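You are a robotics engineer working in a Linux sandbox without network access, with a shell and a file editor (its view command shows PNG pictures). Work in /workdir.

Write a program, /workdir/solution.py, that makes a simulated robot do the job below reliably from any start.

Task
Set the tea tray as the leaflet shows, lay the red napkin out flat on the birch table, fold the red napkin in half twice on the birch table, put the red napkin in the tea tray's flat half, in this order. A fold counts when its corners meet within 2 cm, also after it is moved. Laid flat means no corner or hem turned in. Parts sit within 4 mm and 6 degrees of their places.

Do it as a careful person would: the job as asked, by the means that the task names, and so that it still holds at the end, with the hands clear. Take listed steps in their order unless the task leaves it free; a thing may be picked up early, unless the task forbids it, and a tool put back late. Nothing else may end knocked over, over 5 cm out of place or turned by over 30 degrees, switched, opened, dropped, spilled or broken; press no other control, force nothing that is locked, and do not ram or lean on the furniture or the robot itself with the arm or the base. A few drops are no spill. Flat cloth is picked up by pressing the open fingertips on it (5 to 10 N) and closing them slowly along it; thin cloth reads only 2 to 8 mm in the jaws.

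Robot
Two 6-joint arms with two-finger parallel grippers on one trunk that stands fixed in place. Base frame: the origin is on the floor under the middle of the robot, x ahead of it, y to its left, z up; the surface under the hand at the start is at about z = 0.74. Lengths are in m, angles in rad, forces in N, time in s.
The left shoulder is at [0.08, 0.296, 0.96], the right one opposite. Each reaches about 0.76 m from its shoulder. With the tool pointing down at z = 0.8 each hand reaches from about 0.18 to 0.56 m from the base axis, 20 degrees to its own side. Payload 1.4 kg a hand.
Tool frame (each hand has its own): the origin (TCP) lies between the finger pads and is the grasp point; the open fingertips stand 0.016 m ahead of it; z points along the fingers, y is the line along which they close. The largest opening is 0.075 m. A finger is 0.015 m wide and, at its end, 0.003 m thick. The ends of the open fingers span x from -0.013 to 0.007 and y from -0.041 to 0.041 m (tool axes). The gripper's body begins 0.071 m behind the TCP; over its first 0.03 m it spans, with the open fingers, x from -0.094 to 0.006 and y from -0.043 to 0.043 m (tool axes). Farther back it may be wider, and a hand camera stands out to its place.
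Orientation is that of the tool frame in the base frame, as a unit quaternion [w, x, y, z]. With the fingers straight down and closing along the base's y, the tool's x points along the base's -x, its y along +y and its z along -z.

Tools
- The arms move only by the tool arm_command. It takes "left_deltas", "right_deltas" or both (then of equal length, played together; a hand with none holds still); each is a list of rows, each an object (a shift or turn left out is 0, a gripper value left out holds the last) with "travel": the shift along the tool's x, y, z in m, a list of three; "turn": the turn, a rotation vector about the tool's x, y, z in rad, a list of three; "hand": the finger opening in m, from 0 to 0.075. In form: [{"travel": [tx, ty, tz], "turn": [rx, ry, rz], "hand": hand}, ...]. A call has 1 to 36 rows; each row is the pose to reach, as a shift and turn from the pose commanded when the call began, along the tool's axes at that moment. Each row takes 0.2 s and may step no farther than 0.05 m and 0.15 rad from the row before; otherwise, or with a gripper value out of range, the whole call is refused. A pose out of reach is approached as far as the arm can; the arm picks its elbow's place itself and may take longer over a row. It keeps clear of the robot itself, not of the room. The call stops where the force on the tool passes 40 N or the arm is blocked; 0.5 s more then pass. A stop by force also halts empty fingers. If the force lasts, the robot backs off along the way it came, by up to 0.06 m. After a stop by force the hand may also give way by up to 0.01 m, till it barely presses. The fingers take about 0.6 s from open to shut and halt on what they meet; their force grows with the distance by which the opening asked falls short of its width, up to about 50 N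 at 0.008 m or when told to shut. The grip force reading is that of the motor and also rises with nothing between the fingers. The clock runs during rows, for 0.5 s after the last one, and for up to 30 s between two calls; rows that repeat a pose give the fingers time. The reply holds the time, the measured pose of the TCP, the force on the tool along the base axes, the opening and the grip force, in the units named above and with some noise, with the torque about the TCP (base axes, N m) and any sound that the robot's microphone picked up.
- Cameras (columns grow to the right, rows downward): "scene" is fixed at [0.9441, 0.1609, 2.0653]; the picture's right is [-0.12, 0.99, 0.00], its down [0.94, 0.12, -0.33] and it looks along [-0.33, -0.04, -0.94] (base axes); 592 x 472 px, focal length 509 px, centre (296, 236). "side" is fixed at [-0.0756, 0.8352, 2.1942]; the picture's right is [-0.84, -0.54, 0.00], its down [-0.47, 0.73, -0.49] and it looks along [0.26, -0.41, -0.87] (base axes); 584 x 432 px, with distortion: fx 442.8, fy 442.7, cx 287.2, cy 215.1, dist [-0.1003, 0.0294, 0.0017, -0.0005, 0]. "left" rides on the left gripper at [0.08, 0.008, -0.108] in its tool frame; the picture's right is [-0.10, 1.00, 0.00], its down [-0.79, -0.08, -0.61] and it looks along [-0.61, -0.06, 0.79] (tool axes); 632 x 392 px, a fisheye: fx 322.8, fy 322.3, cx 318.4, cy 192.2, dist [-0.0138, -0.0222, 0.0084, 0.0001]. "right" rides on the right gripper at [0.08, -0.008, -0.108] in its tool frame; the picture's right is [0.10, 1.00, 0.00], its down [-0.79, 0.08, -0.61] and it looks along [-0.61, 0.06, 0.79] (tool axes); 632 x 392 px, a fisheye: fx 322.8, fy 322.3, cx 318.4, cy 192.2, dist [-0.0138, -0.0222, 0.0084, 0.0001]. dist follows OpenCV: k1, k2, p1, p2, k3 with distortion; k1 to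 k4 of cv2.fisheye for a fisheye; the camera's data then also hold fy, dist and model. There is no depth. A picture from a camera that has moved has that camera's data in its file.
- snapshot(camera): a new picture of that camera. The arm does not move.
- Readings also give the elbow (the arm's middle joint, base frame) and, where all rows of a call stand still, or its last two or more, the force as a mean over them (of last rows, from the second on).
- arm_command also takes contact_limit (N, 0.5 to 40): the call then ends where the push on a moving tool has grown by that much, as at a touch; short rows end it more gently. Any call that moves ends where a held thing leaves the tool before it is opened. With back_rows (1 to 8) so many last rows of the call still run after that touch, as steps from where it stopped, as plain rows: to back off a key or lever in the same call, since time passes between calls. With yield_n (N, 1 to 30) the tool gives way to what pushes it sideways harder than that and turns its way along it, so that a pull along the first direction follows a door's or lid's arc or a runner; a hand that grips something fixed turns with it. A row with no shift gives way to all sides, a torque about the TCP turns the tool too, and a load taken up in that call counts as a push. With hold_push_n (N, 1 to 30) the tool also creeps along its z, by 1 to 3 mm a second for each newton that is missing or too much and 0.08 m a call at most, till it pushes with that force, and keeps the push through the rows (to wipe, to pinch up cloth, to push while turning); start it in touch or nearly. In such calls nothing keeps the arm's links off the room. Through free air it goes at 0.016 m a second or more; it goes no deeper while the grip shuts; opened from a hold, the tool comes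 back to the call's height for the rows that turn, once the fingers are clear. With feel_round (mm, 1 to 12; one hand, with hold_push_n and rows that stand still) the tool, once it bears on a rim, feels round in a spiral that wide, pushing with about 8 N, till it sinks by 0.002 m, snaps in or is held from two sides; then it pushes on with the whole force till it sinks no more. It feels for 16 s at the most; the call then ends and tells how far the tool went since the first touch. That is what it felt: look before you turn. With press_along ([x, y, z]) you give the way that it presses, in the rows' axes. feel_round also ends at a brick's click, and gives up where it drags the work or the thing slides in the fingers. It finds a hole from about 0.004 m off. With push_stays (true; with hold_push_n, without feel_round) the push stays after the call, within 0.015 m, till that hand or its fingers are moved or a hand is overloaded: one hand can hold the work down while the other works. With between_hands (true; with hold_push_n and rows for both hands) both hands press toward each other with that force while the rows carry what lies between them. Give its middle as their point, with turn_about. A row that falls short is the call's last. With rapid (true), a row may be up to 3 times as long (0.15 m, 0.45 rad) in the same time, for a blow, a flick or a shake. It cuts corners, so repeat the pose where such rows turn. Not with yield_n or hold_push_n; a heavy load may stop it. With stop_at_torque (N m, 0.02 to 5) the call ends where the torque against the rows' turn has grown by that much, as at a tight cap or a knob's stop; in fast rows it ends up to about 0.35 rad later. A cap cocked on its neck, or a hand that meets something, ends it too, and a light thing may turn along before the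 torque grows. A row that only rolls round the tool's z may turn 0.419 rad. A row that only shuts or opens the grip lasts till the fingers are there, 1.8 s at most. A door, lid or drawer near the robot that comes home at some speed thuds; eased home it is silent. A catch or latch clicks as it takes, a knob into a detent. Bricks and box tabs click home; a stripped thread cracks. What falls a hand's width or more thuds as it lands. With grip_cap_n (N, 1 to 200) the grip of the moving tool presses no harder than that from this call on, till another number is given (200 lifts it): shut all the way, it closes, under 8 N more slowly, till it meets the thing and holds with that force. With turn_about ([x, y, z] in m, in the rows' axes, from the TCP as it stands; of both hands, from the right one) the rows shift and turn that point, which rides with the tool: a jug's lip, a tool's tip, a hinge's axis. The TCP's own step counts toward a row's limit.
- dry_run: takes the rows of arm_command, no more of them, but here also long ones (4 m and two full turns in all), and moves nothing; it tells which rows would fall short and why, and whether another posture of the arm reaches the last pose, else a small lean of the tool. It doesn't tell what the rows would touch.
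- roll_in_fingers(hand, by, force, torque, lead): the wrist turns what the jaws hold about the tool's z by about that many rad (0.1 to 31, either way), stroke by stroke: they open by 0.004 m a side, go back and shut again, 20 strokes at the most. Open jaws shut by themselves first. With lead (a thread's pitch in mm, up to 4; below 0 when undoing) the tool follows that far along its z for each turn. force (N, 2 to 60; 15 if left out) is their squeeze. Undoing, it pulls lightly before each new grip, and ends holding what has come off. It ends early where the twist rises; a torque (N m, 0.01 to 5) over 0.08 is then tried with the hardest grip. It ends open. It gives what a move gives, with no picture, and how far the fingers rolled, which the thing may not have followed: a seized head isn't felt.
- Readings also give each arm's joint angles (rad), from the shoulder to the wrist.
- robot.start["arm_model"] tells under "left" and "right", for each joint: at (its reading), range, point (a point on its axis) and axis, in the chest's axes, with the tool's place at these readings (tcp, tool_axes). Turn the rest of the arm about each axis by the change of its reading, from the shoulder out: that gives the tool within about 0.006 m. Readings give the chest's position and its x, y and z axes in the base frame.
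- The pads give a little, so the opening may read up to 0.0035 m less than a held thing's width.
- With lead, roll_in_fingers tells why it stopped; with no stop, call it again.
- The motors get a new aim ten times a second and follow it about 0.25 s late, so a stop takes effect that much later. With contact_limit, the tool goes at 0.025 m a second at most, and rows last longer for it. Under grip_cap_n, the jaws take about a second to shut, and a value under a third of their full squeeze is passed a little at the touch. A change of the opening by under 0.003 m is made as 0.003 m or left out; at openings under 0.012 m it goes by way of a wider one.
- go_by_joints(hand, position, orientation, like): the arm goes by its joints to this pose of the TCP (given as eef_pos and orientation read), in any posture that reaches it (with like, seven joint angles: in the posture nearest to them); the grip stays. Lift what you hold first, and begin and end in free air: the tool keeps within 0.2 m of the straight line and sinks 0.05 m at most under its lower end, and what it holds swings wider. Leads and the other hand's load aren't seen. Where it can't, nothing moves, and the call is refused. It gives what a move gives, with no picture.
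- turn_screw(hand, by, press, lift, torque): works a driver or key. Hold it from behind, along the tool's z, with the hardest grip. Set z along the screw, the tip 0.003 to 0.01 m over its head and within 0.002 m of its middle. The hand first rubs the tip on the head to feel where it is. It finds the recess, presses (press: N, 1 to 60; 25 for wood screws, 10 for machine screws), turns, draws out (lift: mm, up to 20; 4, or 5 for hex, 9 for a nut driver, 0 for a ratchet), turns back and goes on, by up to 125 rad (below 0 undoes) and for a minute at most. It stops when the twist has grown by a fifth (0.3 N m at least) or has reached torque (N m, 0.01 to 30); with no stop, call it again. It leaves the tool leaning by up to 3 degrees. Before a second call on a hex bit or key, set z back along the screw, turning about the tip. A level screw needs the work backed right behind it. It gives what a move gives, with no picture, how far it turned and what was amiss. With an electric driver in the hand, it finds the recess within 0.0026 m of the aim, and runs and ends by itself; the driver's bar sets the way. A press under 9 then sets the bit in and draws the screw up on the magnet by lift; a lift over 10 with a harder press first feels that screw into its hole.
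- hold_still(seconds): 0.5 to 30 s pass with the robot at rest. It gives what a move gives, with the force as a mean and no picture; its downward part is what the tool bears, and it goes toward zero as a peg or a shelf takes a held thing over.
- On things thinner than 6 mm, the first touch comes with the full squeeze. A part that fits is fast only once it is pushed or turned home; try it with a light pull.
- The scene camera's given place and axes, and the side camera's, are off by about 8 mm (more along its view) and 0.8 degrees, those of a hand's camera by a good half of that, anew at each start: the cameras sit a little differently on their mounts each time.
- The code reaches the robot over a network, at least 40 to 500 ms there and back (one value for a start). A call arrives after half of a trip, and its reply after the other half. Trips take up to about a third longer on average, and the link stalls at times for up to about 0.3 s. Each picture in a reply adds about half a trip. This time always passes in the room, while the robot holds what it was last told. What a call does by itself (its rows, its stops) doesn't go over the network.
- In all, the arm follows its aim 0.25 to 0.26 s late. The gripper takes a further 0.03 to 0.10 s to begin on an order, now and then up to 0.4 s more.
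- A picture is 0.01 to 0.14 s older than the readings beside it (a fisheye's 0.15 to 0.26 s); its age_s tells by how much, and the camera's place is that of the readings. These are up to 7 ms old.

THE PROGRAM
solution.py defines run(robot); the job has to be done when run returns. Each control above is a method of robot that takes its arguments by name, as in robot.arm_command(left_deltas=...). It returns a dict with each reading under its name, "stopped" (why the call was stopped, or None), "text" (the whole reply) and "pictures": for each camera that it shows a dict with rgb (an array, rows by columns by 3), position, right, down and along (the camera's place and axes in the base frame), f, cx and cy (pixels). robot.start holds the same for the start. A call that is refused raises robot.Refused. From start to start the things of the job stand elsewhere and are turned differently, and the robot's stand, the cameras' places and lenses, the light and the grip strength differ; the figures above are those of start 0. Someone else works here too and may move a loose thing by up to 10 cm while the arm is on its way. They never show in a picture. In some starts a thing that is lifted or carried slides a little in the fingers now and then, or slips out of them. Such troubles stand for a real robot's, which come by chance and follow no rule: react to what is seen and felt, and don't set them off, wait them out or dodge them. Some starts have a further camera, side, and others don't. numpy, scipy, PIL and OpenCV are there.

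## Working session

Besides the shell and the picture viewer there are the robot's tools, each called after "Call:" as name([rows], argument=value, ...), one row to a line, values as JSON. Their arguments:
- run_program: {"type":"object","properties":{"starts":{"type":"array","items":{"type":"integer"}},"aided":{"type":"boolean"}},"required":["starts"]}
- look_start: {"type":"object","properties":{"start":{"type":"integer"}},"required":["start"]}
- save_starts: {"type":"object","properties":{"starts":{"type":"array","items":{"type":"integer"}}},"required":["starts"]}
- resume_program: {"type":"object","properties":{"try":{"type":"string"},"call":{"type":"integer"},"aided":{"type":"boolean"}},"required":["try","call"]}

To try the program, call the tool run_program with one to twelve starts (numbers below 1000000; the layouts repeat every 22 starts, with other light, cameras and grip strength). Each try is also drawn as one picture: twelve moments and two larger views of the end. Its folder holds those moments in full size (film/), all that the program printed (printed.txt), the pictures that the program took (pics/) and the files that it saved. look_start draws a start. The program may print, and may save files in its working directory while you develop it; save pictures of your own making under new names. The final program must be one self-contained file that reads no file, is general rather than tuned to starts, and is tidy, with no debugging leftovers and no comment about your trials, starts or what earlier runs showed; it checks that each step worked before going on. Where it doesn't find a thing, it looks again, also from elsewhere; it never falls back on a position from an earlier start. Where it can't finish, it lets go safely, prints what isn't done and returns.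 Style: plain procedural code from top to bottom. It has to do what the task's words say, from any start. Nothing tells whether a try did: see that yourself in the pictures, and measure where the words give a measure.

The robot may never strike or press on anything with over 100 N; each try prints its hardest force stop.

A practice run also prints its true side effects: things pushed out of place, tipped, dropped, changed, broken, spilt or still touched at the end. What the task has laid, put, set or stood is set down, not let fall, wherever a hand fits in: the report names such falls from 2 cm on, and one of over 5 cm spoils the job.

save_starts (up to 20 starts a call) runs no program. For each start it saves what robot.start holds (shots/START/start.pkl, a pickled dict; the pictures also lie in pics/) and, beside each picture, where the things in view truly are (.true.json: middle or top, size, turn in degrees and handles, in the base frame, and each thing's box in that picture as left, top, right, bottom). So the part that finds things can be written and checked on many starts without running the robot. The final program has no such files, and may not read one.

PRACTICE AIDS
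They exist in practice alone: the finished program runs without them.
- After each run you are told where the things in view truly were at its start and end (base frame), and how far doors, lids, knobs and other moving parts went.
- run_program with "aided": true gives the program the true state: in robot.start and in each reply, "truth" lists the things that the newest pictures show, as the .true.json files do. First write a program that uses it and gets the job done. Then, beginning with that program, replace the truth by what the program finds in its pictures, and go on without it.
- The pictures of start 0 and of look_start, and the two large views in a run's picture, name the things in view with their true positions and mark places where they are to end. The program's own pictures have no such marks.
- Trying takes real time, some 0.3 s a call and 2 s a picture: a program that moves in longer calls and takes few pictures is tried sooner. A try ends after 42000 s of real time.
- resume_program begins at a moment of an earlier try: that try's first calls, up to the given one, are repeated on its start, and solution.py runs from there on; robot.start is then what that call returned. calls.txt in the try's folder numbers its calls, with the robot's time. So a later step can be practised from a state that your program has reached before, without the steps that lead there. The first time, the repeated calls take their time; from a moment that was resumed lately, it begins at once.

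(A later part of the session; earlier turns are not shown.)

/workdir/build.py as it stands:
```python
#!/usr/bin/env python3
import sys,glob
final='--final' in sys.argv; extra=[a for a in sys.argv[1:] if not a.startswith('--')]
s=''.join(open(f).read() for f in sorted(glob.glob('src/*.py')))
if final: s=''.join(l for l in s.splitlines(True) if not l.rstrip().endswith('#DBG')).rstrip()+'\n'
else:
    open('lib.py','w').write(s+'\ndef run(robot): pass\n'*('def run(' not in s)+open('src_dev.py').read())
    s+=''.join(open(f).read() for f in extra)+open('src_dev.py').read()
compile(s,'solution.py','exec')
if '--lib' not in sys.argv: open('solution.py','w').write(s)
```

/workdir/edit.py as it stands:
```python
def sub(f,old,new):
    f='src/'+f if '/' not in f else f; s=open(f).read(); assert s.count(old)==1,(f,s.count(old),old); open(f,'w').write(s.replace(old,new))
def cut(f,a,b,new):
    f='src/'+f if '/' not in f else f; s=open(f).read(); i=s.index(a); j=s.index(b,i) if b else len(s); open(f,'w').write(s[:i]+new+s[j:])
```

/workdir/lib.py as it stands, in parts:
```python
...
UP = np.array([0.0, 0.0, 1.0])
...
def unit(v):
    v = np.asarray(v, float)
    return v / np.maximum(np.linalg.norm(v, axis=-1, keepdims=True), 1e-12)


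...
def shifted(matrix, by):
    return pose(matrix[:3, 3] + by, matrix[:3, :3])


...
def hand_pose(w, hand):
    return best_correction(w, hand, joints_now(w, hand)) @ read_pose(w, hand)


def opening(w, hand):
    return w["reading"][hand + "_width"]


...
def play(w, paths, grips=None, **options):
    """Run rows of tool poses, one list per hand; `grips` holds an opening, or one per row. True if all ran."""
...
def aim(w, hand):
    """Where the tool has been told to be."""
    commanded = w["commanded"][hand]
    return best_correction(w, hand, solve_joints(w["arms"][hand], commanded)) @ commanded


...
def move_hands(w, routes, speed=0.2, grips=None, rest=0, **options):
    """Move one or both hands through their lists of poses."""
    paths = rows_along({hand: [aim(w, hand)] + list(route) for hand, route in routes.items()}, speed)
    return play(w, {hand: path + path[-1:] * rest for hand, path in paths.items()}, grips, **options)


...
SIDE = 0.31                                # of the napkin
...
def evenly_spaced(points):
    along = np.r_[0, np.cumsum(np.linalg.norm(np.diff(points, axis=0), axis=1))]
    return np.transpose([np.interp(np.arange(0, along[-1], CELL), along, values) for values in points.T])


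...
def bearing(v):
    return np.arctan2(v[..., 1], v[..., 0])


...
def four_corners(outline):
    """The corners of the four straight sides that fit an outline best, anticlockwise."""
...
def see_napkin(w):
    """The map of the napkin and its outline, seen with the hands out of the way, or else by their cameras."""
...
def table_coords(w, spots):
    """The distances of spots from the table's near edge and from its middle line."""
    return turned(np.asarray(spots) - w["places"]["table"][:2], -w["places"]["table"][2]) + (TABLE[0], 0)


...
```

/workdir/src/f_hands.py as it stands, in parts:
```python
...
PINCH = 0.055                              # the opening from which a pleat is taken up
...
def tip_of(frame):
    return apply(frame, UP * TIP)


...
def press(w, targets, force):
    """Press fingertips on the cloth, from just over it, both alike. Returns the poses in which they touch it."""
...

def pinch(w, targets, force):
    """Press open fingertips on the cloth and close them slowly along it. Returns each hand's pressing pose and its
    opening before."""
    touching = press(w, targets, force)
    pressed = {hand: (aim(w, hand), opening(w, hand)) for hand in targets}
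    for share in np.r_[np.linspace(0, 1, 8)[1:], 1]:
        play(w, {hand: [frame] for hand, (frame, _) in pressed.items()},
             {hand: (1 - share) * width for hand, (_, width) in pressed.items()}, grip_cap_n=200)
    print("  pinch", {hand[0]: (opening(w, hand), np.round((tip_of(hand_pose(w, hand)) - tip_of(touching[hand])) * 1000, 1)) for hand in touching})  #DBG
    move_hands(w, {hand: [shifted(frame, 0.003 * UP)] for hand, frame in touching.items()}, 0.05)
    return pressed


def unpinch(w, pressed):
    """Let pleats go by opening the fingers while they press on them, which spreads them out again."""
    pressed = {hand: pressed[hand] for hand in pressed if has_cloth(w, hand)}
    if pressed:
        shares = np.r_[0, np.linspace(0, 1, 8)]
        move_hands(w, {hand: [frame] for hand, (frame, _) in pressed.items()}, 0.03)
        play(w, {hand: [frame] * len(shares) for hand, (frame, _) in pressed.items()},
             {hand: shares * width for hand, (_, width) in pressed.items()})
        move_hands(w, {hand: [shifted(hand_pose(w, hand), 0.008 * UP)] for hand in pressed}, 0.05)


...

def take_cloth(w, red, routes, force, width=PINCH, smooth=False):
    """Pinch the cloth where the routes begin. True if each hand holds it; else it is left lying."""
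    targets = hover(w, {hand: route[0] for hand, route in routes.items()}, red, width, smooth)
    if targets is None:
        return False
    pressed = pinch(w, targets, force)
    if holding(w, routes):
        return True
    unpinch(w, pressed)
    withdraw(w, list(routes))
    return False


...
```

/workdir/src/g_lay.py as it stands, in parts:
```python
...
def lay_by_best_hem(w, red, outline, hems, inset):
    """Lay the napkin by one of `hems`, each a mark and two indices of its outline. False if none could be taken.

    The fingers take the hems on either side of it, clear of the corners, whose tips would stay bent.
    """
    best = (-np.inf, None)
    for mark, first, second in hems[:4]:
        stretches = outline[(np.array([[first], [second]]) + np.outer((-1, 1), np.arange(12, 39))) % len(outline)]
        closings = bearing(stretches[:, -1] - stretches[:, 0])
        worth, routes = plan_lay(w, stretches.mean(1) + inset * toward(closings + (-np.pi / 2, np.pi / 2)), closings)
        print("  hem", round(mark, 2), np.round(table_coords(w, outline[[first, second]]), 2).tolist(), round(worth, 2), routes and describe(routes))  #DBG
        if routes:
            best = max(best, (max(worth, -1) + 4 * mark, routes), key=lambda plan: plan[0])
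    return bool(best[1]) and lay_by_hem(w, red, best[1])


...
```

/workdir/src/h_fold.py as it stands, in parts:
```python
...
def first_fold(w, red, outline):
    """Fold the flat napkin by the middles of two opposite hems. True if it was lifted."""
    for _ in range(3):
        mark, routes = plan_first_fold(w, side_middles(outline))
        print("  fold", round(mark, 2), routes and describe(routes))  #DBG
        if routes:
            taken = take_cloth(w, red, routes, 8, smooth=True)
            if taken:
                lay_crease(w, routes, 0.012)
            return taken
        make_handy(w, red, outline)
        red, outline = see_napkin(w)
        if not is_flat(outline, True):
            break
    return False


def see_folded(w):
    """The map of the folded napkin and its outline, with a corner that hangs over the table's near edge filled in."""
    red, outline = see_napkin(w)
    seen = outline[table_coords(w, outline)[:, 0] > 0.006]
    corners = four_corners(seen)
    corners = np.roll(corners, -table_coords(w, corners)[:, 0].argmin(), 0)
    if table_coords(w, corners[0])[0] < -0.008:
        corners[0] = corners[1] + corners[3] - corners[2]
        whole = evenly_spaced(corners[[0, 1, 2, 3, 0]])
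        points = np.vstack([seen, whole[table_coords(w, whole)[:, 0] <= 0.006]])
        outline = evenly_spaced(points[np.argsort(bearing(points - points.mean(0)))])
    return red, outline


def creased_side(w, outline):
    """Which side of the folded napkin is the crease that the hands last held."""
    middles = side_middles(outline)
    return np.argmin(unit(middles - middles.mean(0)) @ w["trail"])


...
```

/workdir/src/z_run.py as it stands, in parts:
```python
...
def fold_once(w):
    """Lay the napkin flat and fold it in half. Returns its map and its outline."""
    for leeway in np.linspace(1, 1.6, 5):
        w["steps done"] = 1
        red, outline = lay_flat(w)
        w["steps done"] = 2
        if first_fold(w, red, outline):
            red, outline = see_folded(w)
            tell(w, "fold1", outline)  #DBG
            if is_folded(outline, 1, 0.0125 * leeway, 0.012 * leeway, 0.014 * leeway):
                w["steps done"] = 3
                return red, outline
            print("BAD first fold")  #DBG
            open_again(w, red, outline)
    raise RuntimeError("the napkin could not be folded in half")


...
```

View /workdir/v/a.png

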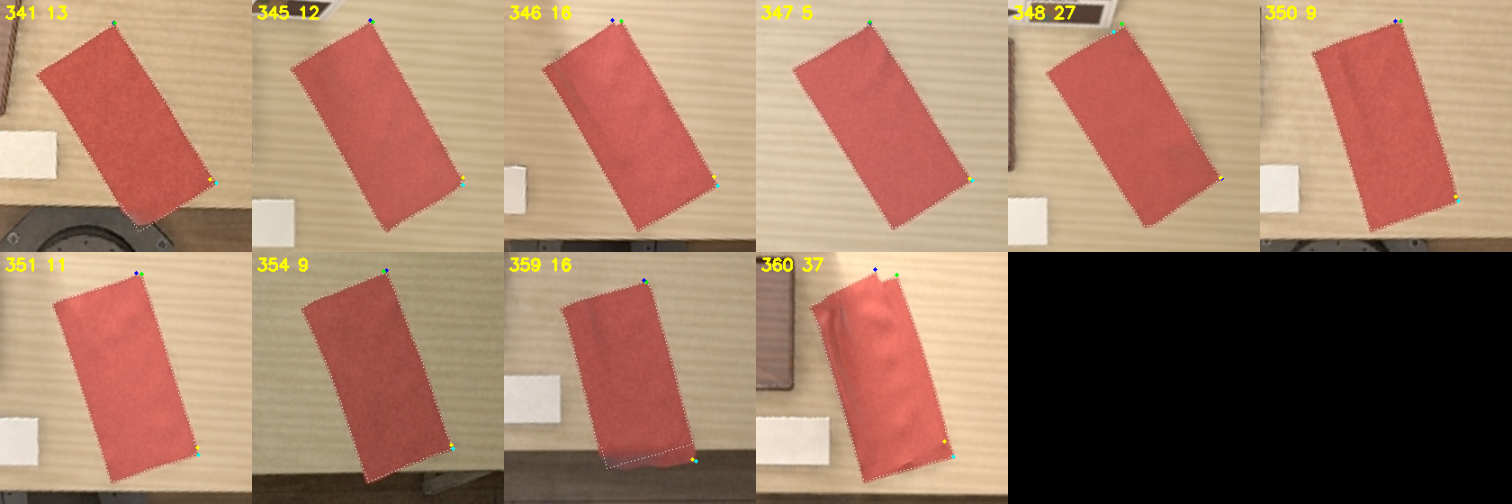

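```bash
cd /workdir && sed -n 8,40p exp/q2.py; grep -n "^def play" -A62 src/a_base.py
```

```text
    V=VARIANTS[run_number()]; W=V.get('W',.055); w=resumed(robot,'/workdir/runs/123_start360/w_flat5.pkl')
    red=red_map(w,take(w,'scene')); outline=napkin_outline(w,red)
    mark,routes=plan_first_fold(w,side_middles(outline)); print(mark,describe(routes))
    along=unit(tip_of(routes['left'][0])-tip_of(routes['right'][0])); way=np.cross(along,UP)
    targets=hover(w,{h:shifted(r[0],V['e']*way) for h,r in routes.items()},red,W,True)
    touching=press(w,targets,V.get('force',8)); pressed={h:(aim(w,h),opening(w,h)) for h in targets}
    o0=stagger(w,'pressed')
    for x in np.linspace(W,V['at'],6)[1:] if 'off' in V else np.r_[np.linspace(W,0,8)[1:],0]:
        play(w,{h:[f] for h,(f,_) in pressed.items()},{h:x for h in pressed},grip_cap_n=200); stagger(w,'step')
        if .012<x<.02: shot(w,'step',HANDS)
    if 'off' in V:
        move_hands(w,{h:[shifted(f,V['off']*UP)] for h,f in touching.items()},.03,rest=2)
        shot(w,'step',HANDS); stagger(w,'off')
        if 'again' in V:
            play(w,{h:[aim(w,h)] for h in HANDS},{h:V['again'] for h in pressed}); stagger(w,'step')
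            move_hands(w,{h:[pressing(w,h,f,3)] for h,f in touching.items()},.03,rest=1); stagger(w,'down')
        for x in (0,0) if 'again' in V else (.009,0,0):
            play(w,{h:[aim(w,h)] for h in HANDS},{h:x for h in pressed}); stagger(w,'step')
    shot(w,'shut',HANDS); out=stagger(w,'shut')
    move_hands(w,{h:[shifted(f,.004*UP)] for h,f in touching.items()},.05)
    lay_crease(w,routes,.012); red,outline=see_folded(w); tell(w,'fold1',outline); print(V,o0,out,gaps(w),file=sys.__stdout__)
189:def play(w, paths, grips=None, **options):
190-    """Run rows of tool poses, one list per hand; `grips` holds an opening, or one per row. True if all ran."""
191-    count = max(len(path) for path in paths.values())
192-    for first in range(0, count, 36):
193-        rows = {}
194-        for hand, path in paths.items():
195-            rows[hand + "_deltas"] = []
196-            origin = inverse(w["commanded"][hand])
197-            for index in range(first, min(first + 36, count)):
198-                w["commanded"][hand] = as_read(w, hand, path[min(index, len(path) - 1)])
199-                step = origin @ w["commanded"][hand]
200-                row = {"travel": step[:3, 3].tolist(), "turn": rotvec(step[:3, :3]).tolist()}
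201-                if grips and hand in grips:
202-                    row["hand"] = float(np.clip(np.broadcast_to(grips[hand], count)[index], 0, OPEN))
203-                rows[hand + "_deltas"].append(row)
204-        w["reading"] = w["robot"].arm_command(**rows, **options)
205-        cut_short = bool(w["reading"]["stopped"]) or "out of reach" in w["reading"]["text"]
206-        if cut_short or "hold_push_n" in options:
207-            for hand in paths:
208-                w["commanded"][hand] = read_pose(w, hand)
209-        if cut_short:
210-            return False
211-    return True
212-
213-
214-def aim(w, hand):
215-    """Where the tool has been told to be."""
216-    commanded = w["commanded"][hand]
217-    return best_correction(w, hand, solve_joints(w["arms"][hand], commanded)) @ commanded
218-
219-
220-def rows_along(routes, speed):
221-    """Rows that lead each hand through its list of poses, in step, with a soft start and end."""
222-    legs = [max(max(apart(a, b)[0] / speed, apart(a, b)[1] / min(0.6, 5 * speed)) for a, b in pairs) + 1e-6
223-            for pairs in zip(*[zip(route, route[1:]) for route in routes.values()])]
224-    marks = np.r_[0, np.cumsum(legs)]
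225-    count = int(np.ceil(marks[-1] / 0.2))
226-    pace = np.r_[0.5, np.ones(count - 1), 0.5] if count > 1 else np.ones(1)
227-    steps = np.interp(np.cumsum(pace) / pace.sum() * marks[-1], marks, np.arange(len(marks)))
228-    legs = np.minimum(steps.astype(int), len(legs) - 1)
229-    return {hand: [between(route[leg], route[leg + 1], step - leg) for step, leg in zip(steps, legs)]
230-            for hand, route in routes.items()}
231-
232-
233-def move_hands(w, routes, speed=0.2, grips=None, rest=0, **options):
234-    """Move one or both hands through their lists of poses."""
235-    paths = rows_along({hand: [aim(w, hand)] + list(route) for hand, route in routes.items()}, speed)
236-    return play(w, {hand: path + path[-1:] * rest for hand, path in paths.items()}, grips, **options)
237-
238-
239-def move(w, hand, *route, speed=0.2, grip=None, rest=0, **options):
240-    return move_hands(w, {hand: route}, speed, None if grip is None else {hand: grip}, rest, **options)
241-
242-
243-def come_to_rest(w):
244-    """Wait till the soft joints have stopped creeping."""
245-    for _ in range(5):
246-        before = [read_pose(w, hand) for hand in HANDS]
247-        w["reading"] = w["robot"].hold_still(seconds=0.5)
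248-        if max(apart(a, read_pose(w, hand))[0] for a, hand in zip(before, HANDS)) < 0.0003:
249-            break
250-
251-
```

```bash
cd /workdir && cat > e1.py <<'EOF'
from edit import *
cut('f_hands.py','def pinch(w, targets, force):','def unpinch','''def pinch(w, targets, force, eased=False):
    """Press open fingertips on the cloth and close them slowly along it. If `eased`, they shut only once they are off
    the table, so that no second pleat springs up beside them. Returns each hand's pressing pose and its opening before."""
    touching = press(w, targets, force)
    pressed = {hand: (aim(w, hand), opening(w, hand)) for hand in targets}
    lifted = {hand: [shifted(frame, (0.003 + 0.001 * eased) * UP)] for hand, frame in touching.items()}
    widths = [{hand: share * width for hand, (_, width) in pressed.items()} for share in np.r_[np.linspace(1, 0, 8)[1:], 0]]
    while len(widths) > 3 * eased:
        play(w, {hand: [frame] for hand, (frame, _) in pressed.items()}, widths.pop(0), grip_cap_n=200)
    move_hands(w, lifted, 0.05, rest=2 * eased)
    for grips in widths:
        play(w, lifted, grips)
    print("  pinch", {hand[0]: (opening(w, hand), np.round((tip_of(hand_pose(w, hand)) - tip_of(touching[hand])) * 1000, 1)) for hand in touching})  #DBG
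    return pressed


''')
sub('f_hands.py','def take_cloth(w, red, routes, force, width=PINCH, smooth=False):','def take_cloth(w, red, routes, force, width=PINCH, smooth=False, eased=False):')
sub('f_hands.py','    pressed = pinch(w, targets, force)\n','    pressed = pinch(w, targets, force, eased)\n')
sub('h_fold.py','take_cloth(w, red, routes, 8, smooth=True)','take_cloth(w, red, routes, 8, smooth=True, eased=True)')
cut('h_fold.py','def see_folded(w):','def creased_side','''def see_folded(w):
    """The map of the folded napkin and its outline, with the corners that hang over the table's near edge filled in."""
    red, outline = see_napkin(w)
    seen = outline[table_coords(w, outline)[:, 0] > 0.006]
    corners = four_corners(seen)
    corners = np.roll(corners, -table_coords(w, corners)[:, 0].argmin(), 0)
    ahead = table_coords(w, corners)[:, 0]
    if len(seen) < len(outline) and (ahead[0] < -0.008 or ahead[1::2].min() < 0.014):
        for index in np.flatnonzero(ahead[1::2] < 0.014) * 2 + 1:
            side = corners[index] - corners[2]
            corners[index] = corners[2] + unit(side) * max(np.linalg.norm(side), SIDE / (1 + (np.linalg.norm(side) < 0.2)))
        corners[0] = corners[1] + corners[3] - corners[2]
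        whole = evenly_spaced(corners[[0, 1, 2, 3, 0]])
        points = np.vstack([seen, whole[table_coords(w, whole)[:, 0] <= 0.006]])
        outline = evenly_spaced(points[np.argsort(bearing(points - points.mean(0)))])
    return red, outline


''')
EOF
python3 e1.py && ./build.py --lib >/dev/null; python3 t131.py 123 fold1 | tail -4; python3 t131.py 123 fold2;  for d in runs/11[2346]_* runs/123_*; do awk '/^BAD|^FOLD1/{exit} /^  hem/{print}' $d/dbg.txt | sed -E 's/.*\]\] (-?[0-9.inf]+) .*/\1/' ; done | sort -g | tr '\n' ' '; for s in 346 359 360; do echo; echo $s; awk '/^BAD/{p=1} p&&/^FLAT|^  hem|^  shake|lying|!!/{print}' runs/123_start$s/dbg.txt | cut -c1-130 | head -24; done
```

```text
123_start351 496 11 [152. 154. 314. 314.] 3 u [15. 63.]
123_start354 529 9 [150. 151. 313. 314.] 5 u [-17.  36.]
123_start359 641 16 [151. 151. 310. 310.] 4 u [-60. -19.]
123_start360 543 37 [153. 156. 309. 336.] 19 u [18. 61.]
123_start341 608 13 [148. 149. 156. 160.] 4 u [40. 52.]
123_start345 506 17 [150. 152. 157. 159.] 6 u [7. 8.]
123_start347 770 9 [151. 154. 154. 158.] 3 u [14. 17.]
123_start348 554 11 [150. 150. 152. 160.] 10 u [-19.  15.]
123_start350 585 12 [151. 154. 154. 160.] 6 u [12. 28.]
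123_start351 546 12 [149. 150. 152. 161.] 5 u [18. 28.]
123_start354 579 15 [152. 155. 157. 157.] 3 u [10. 13.]
-inf -inf -inf -inf -inf -inf -inf -inf -inf -inf -inf -inf -inf -inf -inf -inf -inf -inf -inf -inf -inf -inf -inf -inf -inf -inf -inf -inf -inf -inf -inf -inf -inf -inf -inf -inf -inf -inf -inf -inf -inf -inf -inf -inf -inf -inf -inf -inf -inf -inf -inf -inf -inf -inf -inf -inf -inf -inf -inf -inf -inf -inf -inf -inf -inf -inf -inf -inf -inf -inf -inf -inf -3.43 -3.3 -2.32 -0.74 -0.52 -0.47 -0.45 -0.45 -0.45 -0.44 -0.4 -0.39 -0.32 -0.31 -0.3 -0.17 -0.17 -0.14 -0.14 -0.1 -0.1 -0.06 -0.06 -0.05 -0.01 -0.0 0.06 0.07 0.07 0.12 0.16 0.16 0.16 0.16 0.17 0.18 0.22 0.24 0.24 0.28 0.28 0.3 0.3 0.31 0.33 0.34 0.34 0.35 0.36 0.36 0.36 0.38 0.38 0.38 0.38 0.38 0.39 0.39 0.39 0.41 0.41 0.42 0.42 0.45 0.46 0.47 0.48 0.5 0.5 0.51 0.51 0.51 0.54 0.55 0.55 0.56 0.56 0.61 0.65 0.66 0.68 0.68 0.69 0.72 0.78 0.81 0.81 0.81 0.82 0.84 0.84 0.84 0.84 0.84 0.84 0.84 0.88 0.91 0.92 0.92 0.92 0.92 0.92 0.92 0.92 0.92 0.92 0.94 0.94 0.94 0.94 0.94 0.95 0.96 0.97 0.98 0.98 0.99 0.99 0.99 0.99 0.99 0.99 0.99 0.99 0.99 0.99 0.99 1.0 1.0 1.0 1.0 1.0 1.0 1.0 1.0 1.0 1.0 1.0 1.0 1.0 1.0 1.0 1.0 1.0 1.0 1.0 1.0 1.0 1.0 1.0 1.0 1.0 1.0 1.0 
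346
  hem 1 [[0.09, -0.4], [0.36, -0.24]] -inf None
  shake 0.82 {'r': [(15, 30), (15, 30)]}
FLAT [] 0.225 [176. 114. 177. 141.] [ 8.  3. 11.  3.] 24 far flat False
FLAT ['draw'] 0.219 [175. 119. 177. 129.] [16.  6. 12.  3.] 20 far flat False
FLAT ['spread'] 0.266 [183. 132. 261. 145.] [ 8.  4. 19. 10.] 41 far flat False
FLAT ['comb'] 0.287 [188. 139. 305. 116.] [ 5.  5. 21.  4.] 41 far flat False
  hem 0.33 [[0.12, -0.12], [0.04, -0.4]] 0.96 {'l': [(-136, 0), (-90, 0)], 'r': [(79, 0), (90, 0)]}
  hem 0.09 [[0.18, -0.4], [0.12, -0.12]] 0.55 {'r': [(-81, 10), (90, 10)], 'l': [(-41, 0), (60, 0)]}
  hem 0.07 [[0.18, -0.4], [0.17, -0.16]] 0.68 {'r': [(-81, 0), (90, 0)], 'l': [(55, 0), (-90, 0)]}
  !! 595 899.0 ['stopped in row 1 (left hand): the held thing left the tool; the commanded pose is now the measured one']
  !! 596 900.8 ['stopped in row 1 (left hand): the held thing left the tool; the commanded pose is now the measured one']
  !! 600 905.0 ['left hand out of reach, approached as far as the arm can: row 2 (row 2: the arm would meet the other arm; short b
  lying False 27
FLAT ['lay'] 0.443 [264. 273. 334.  78.] [ 1. 27. 30. 17.] 23 far flat False
FLAT ['draw'] 0.454 [301. 250. 267.  97.] [ 5. 11. 18. 27.] 33 far flat False
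  hem 0.44 [[0.15, -0.43], [0.33, -0.3]] -inf None
  hem 0.34 [[0.05, -0.16], [0.15, -0.43]] 1.0 {'l': [(-85, 0), (-90, 0)], 'r': [(-238, 0), (90, 0)]}
  hem 0.19 [[0.33, -0.3], [0.05, -0.16]] 0.69 {'r': [(-228, 10), (-90, 10)], 'l': [(-158, 10), (-90, 10)]}
  hem 0.14 [[0.33, -0.3], [0.12, -0.14]] 0.55 {'r': [(-228, 10), (-90, 10)], 'l': [(-58, 10), (60, 0)]}
  !! 654 990.0 ['stopped in row 1 (left hand): the held thing left the tool; the commanded pose is now the measured one']
  !! 655 991.7 ['stopped in row 1 (right hand): the held thing left the tool; the commanded pose is now the measured one']
FLAT ['miss'] 0.436 [256. 259. 337.  96.] [ 1. 20. 24. 39.] 18 far flat False
FLAT ['comb'] 0.498 [317. 205. 276. 137.] [15. 13.  3. 25.] 27 far flat False
FLAT ['draw'] 0.516 [308. 202. 297. 143.] [ 4.  9.  5. 33.] 33 far flat False

359
  hem 1 [[0.01, -0.3], [0.28, -0.23]] -4.29 {'l': [(-179, 30), (-120, 10)], 'r': [(15, 30), (-90, 30)]}
  !! 644 986.9 ['right hand out of reach, approached as far as the arm can: row 14 (row 14: the arm would meet the other arm; shor
  !! 645 988.3 ['left hand out of reach, approached as far as the arm can: row 4 (row 4: joint 6 at its end (1 is at the shoulder)
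  !! 646 989.1 ["right hand out of reach, approached as far as the arm can: row 1 (row 1: the arm can't take that pose from this p
  !! 647 990.0 ['left hand out of reach, approached as far as the arm can: row 1 (row 1: the arm would meet the other arm; short b
  !! 648 990.8 ['right hand out of reach, approached as far as the arm can: row 1 (row 1: the arm would meet the other arm; short 
  !! 649 992.0 ['left hand out of reach, approached as far as the arm can: row 3 (row 3: joint 6 at its end (1 is at the shoulder)
  !! 651 994.5 ['left hand out of reach, approached as far as the arm can: row 2 (row 2: the arm would meet the other arm; short b
  !! 652 995.6 ['right hand out of reach, approached as far as the arm can: row 1 (row 1: the arm would meet the other arm; short 
  !! 653 996.5 ['stopped in row 2 (left hand): the arm was blocked (arm near the other arm); the commanded pose is now the measure
  !! 654 997.4 ["right hand out of reach, approached as far as the arm can: row 1 (row 1: the arm can't take that pose from this p
  !! 655 998.2 ['left hand out of reach, approached as far as the arm can: row 1 (row 1: the arm would meet the other arm; short b
  !! 656 999.0 ['right hand out of reach, approached as far as the arm can: row 1 (row 1: the arm would meet the other arm; short 
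  shake 0.76 {'r': [(-105, 30), (-105, 30)]}
  !! 657 1000.0 ['right hand out of reach, approached as far as the arm can: row 2 (row 2: the arm would meet the other arm; short
  !! 658 1000.8 ["right hand out of reach, approached as far as the arm can: row 1 (row 1: the arm can't take that pose from this 
  !! 659 1001.7 ['right hand out of reach, approached as far as the arm can: row 2 (row 2: the arm would meet the other arm; short
  !! 660 1002.9 ["right hand out of reach, approached as far as the arm can: row 3 (row 3: the arm can't take that pose from this 
  !! 661 1004.4 ['right hand out of reach, approached as far as the arm can: row 4 (row 4: the arm would meet the other arm; short
  !! 662 1005.2 ["right hand out of reach, approached as far as the arm can: row 1 (row 1: the arm can't take that pose from this 
  !! 663 1006.2 ['right hand out of reach, approached as far as the arm can: row 2 (row 2: the arm would meet the other arm; short
  !! 664 1007.6 ['left hand out of reach, approached as far as the arm can: row 1 (row 1: the arm would meet the other arm; short 
  !! 666 1012.6 ['left hand out of reach, approached as far as the arm can: row 3 (row 3: joint 6 at its end (1 is at the shoulder
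FLAT [] 0.459 [160. 312. 150. 269.] [6. 5. 6. 4.] 5 far flat False

360
  hem 1 [[0.06, -0.28], [0.36, -0.19]] -2.98 {'l': [(-164, 20), (-136, 30)], 'r': [(3, 40), (-91, 40)]}
  !! 545 924.8 ['right hand out of reach, approached as far as the arm can: row 17 (row 17: the arm would meet the other arm; shor
  !! 546 926.4 ['the left forearm leant on something, up to 10 N']
  !! 547 927.8 ['right hand out of reach, approached as far as the arm can: row 3 (row 3: the arm would meet the other arm; short 
  !! 548 928.7 ['left hand out of reach, approached as far as the arm can: row 1 (row 1: the arm would meet the other arm; short b
  !! 549 930.2 ['right hand out of reach, approached as far as the arm can: row 3 (row 3: the arm would meet the other arm; short 
  !! 550 931.8 ['the right upper arm leant on something, up to 17 N']
  !! 552 934.6 ['left hand out of reach, approached as far as the arm can: row 2 (row 2: the arm would meet the other arm; short b
  !! 553 936.0 ['right hand out of reach, approached as far as the arm can: row 3 (row 3: the arm would meet the other arm; short 
  !! 554 937.0 ['left hand out of reach, approached as far as the arm can: row 1 (row 1: the arm would meet the other arm; short b
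  !! 555 938.2 ['right hand out of reach, approached as far as the arm can: row 2 (row 2: the arm would meet the other arm; short 
  !! 556 939.2 ['left hand out of reach, approached as far as the arm can: row 1 (row 1: the arm would meet the other arm; short b
  !! 557 940.2 ['right hand out of reach, approached as far as the arm can: row 1 (row 1: the arm would meet the other arm; short 
  shake 0.16 {'r': [(60, 48), (30, 0)]}
  !! 565 953.6 ['right hand out of reach, approached as far as the arm can: row 5 (row 5: the arm would meet the other arm; short 
  !! 566 954.7 ['right hand out of reach, approached as far as the arm can: row 2 (row 2: the arm would meet the other arm; short 
  !! 567 955.9 ['right hand out of reach, approached as far as the arm can: row 2 (row 2: the arm would meet the other arm; short 
  !! 568 957.0 ['the right forearm leant on something, up to 6 N']
  !! 569 958.2 ['the right forearm leant on something, up to 8 N']
  !! 570 959.4 ['the right forearm leant on something, up to 7 N']
  !! 571 960.6 ['the right forearm leant on something, up to 6 N']
  !! 572 961.8 ['the right forearm leant on something, up to 6 N']
  !! 573 962.8 ['the right forearm leant on something, up to 7 N']
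  !! 574 963.8 ['the right forearm leant on something, up to 7 N']
```

```bash
cd /workdir && cat > e1.py <<'EOF'
from edit import *
sub('z_run.py','0.0125 * leeway, 0.012 * leeway, 0.014 * leeway','0.017 * leeway, 0.024 * leeway, 0.017 * leeway')
sub('g_lay.py','''        if routes:
            best = max(best, (max(worth, -1) + 4 * mark, routes), key=lambda plan: plan[0])''','''        if worth > -1.2:
            best = max(best, (worth + 4 * mark, routes), key=lambda plan: plan[0])''')
EOF
python3 e1.py && ./build.py && python3 -c "
print([(n,n%22) for n in range(396,418)])"
```

```text
[(396, 0), (397, 1), (398, 2), (399, 3), (400, 4), (401, 5), (402, 6), (403, 7), (404, 8), (405, 9), (406, 10), (407, 11), (408, 12), (409, 13), (410, 14), (411, 15), (412, 16), (413, 17), (414, 18), (415, 19), (416, 20), (417, 21)]
```

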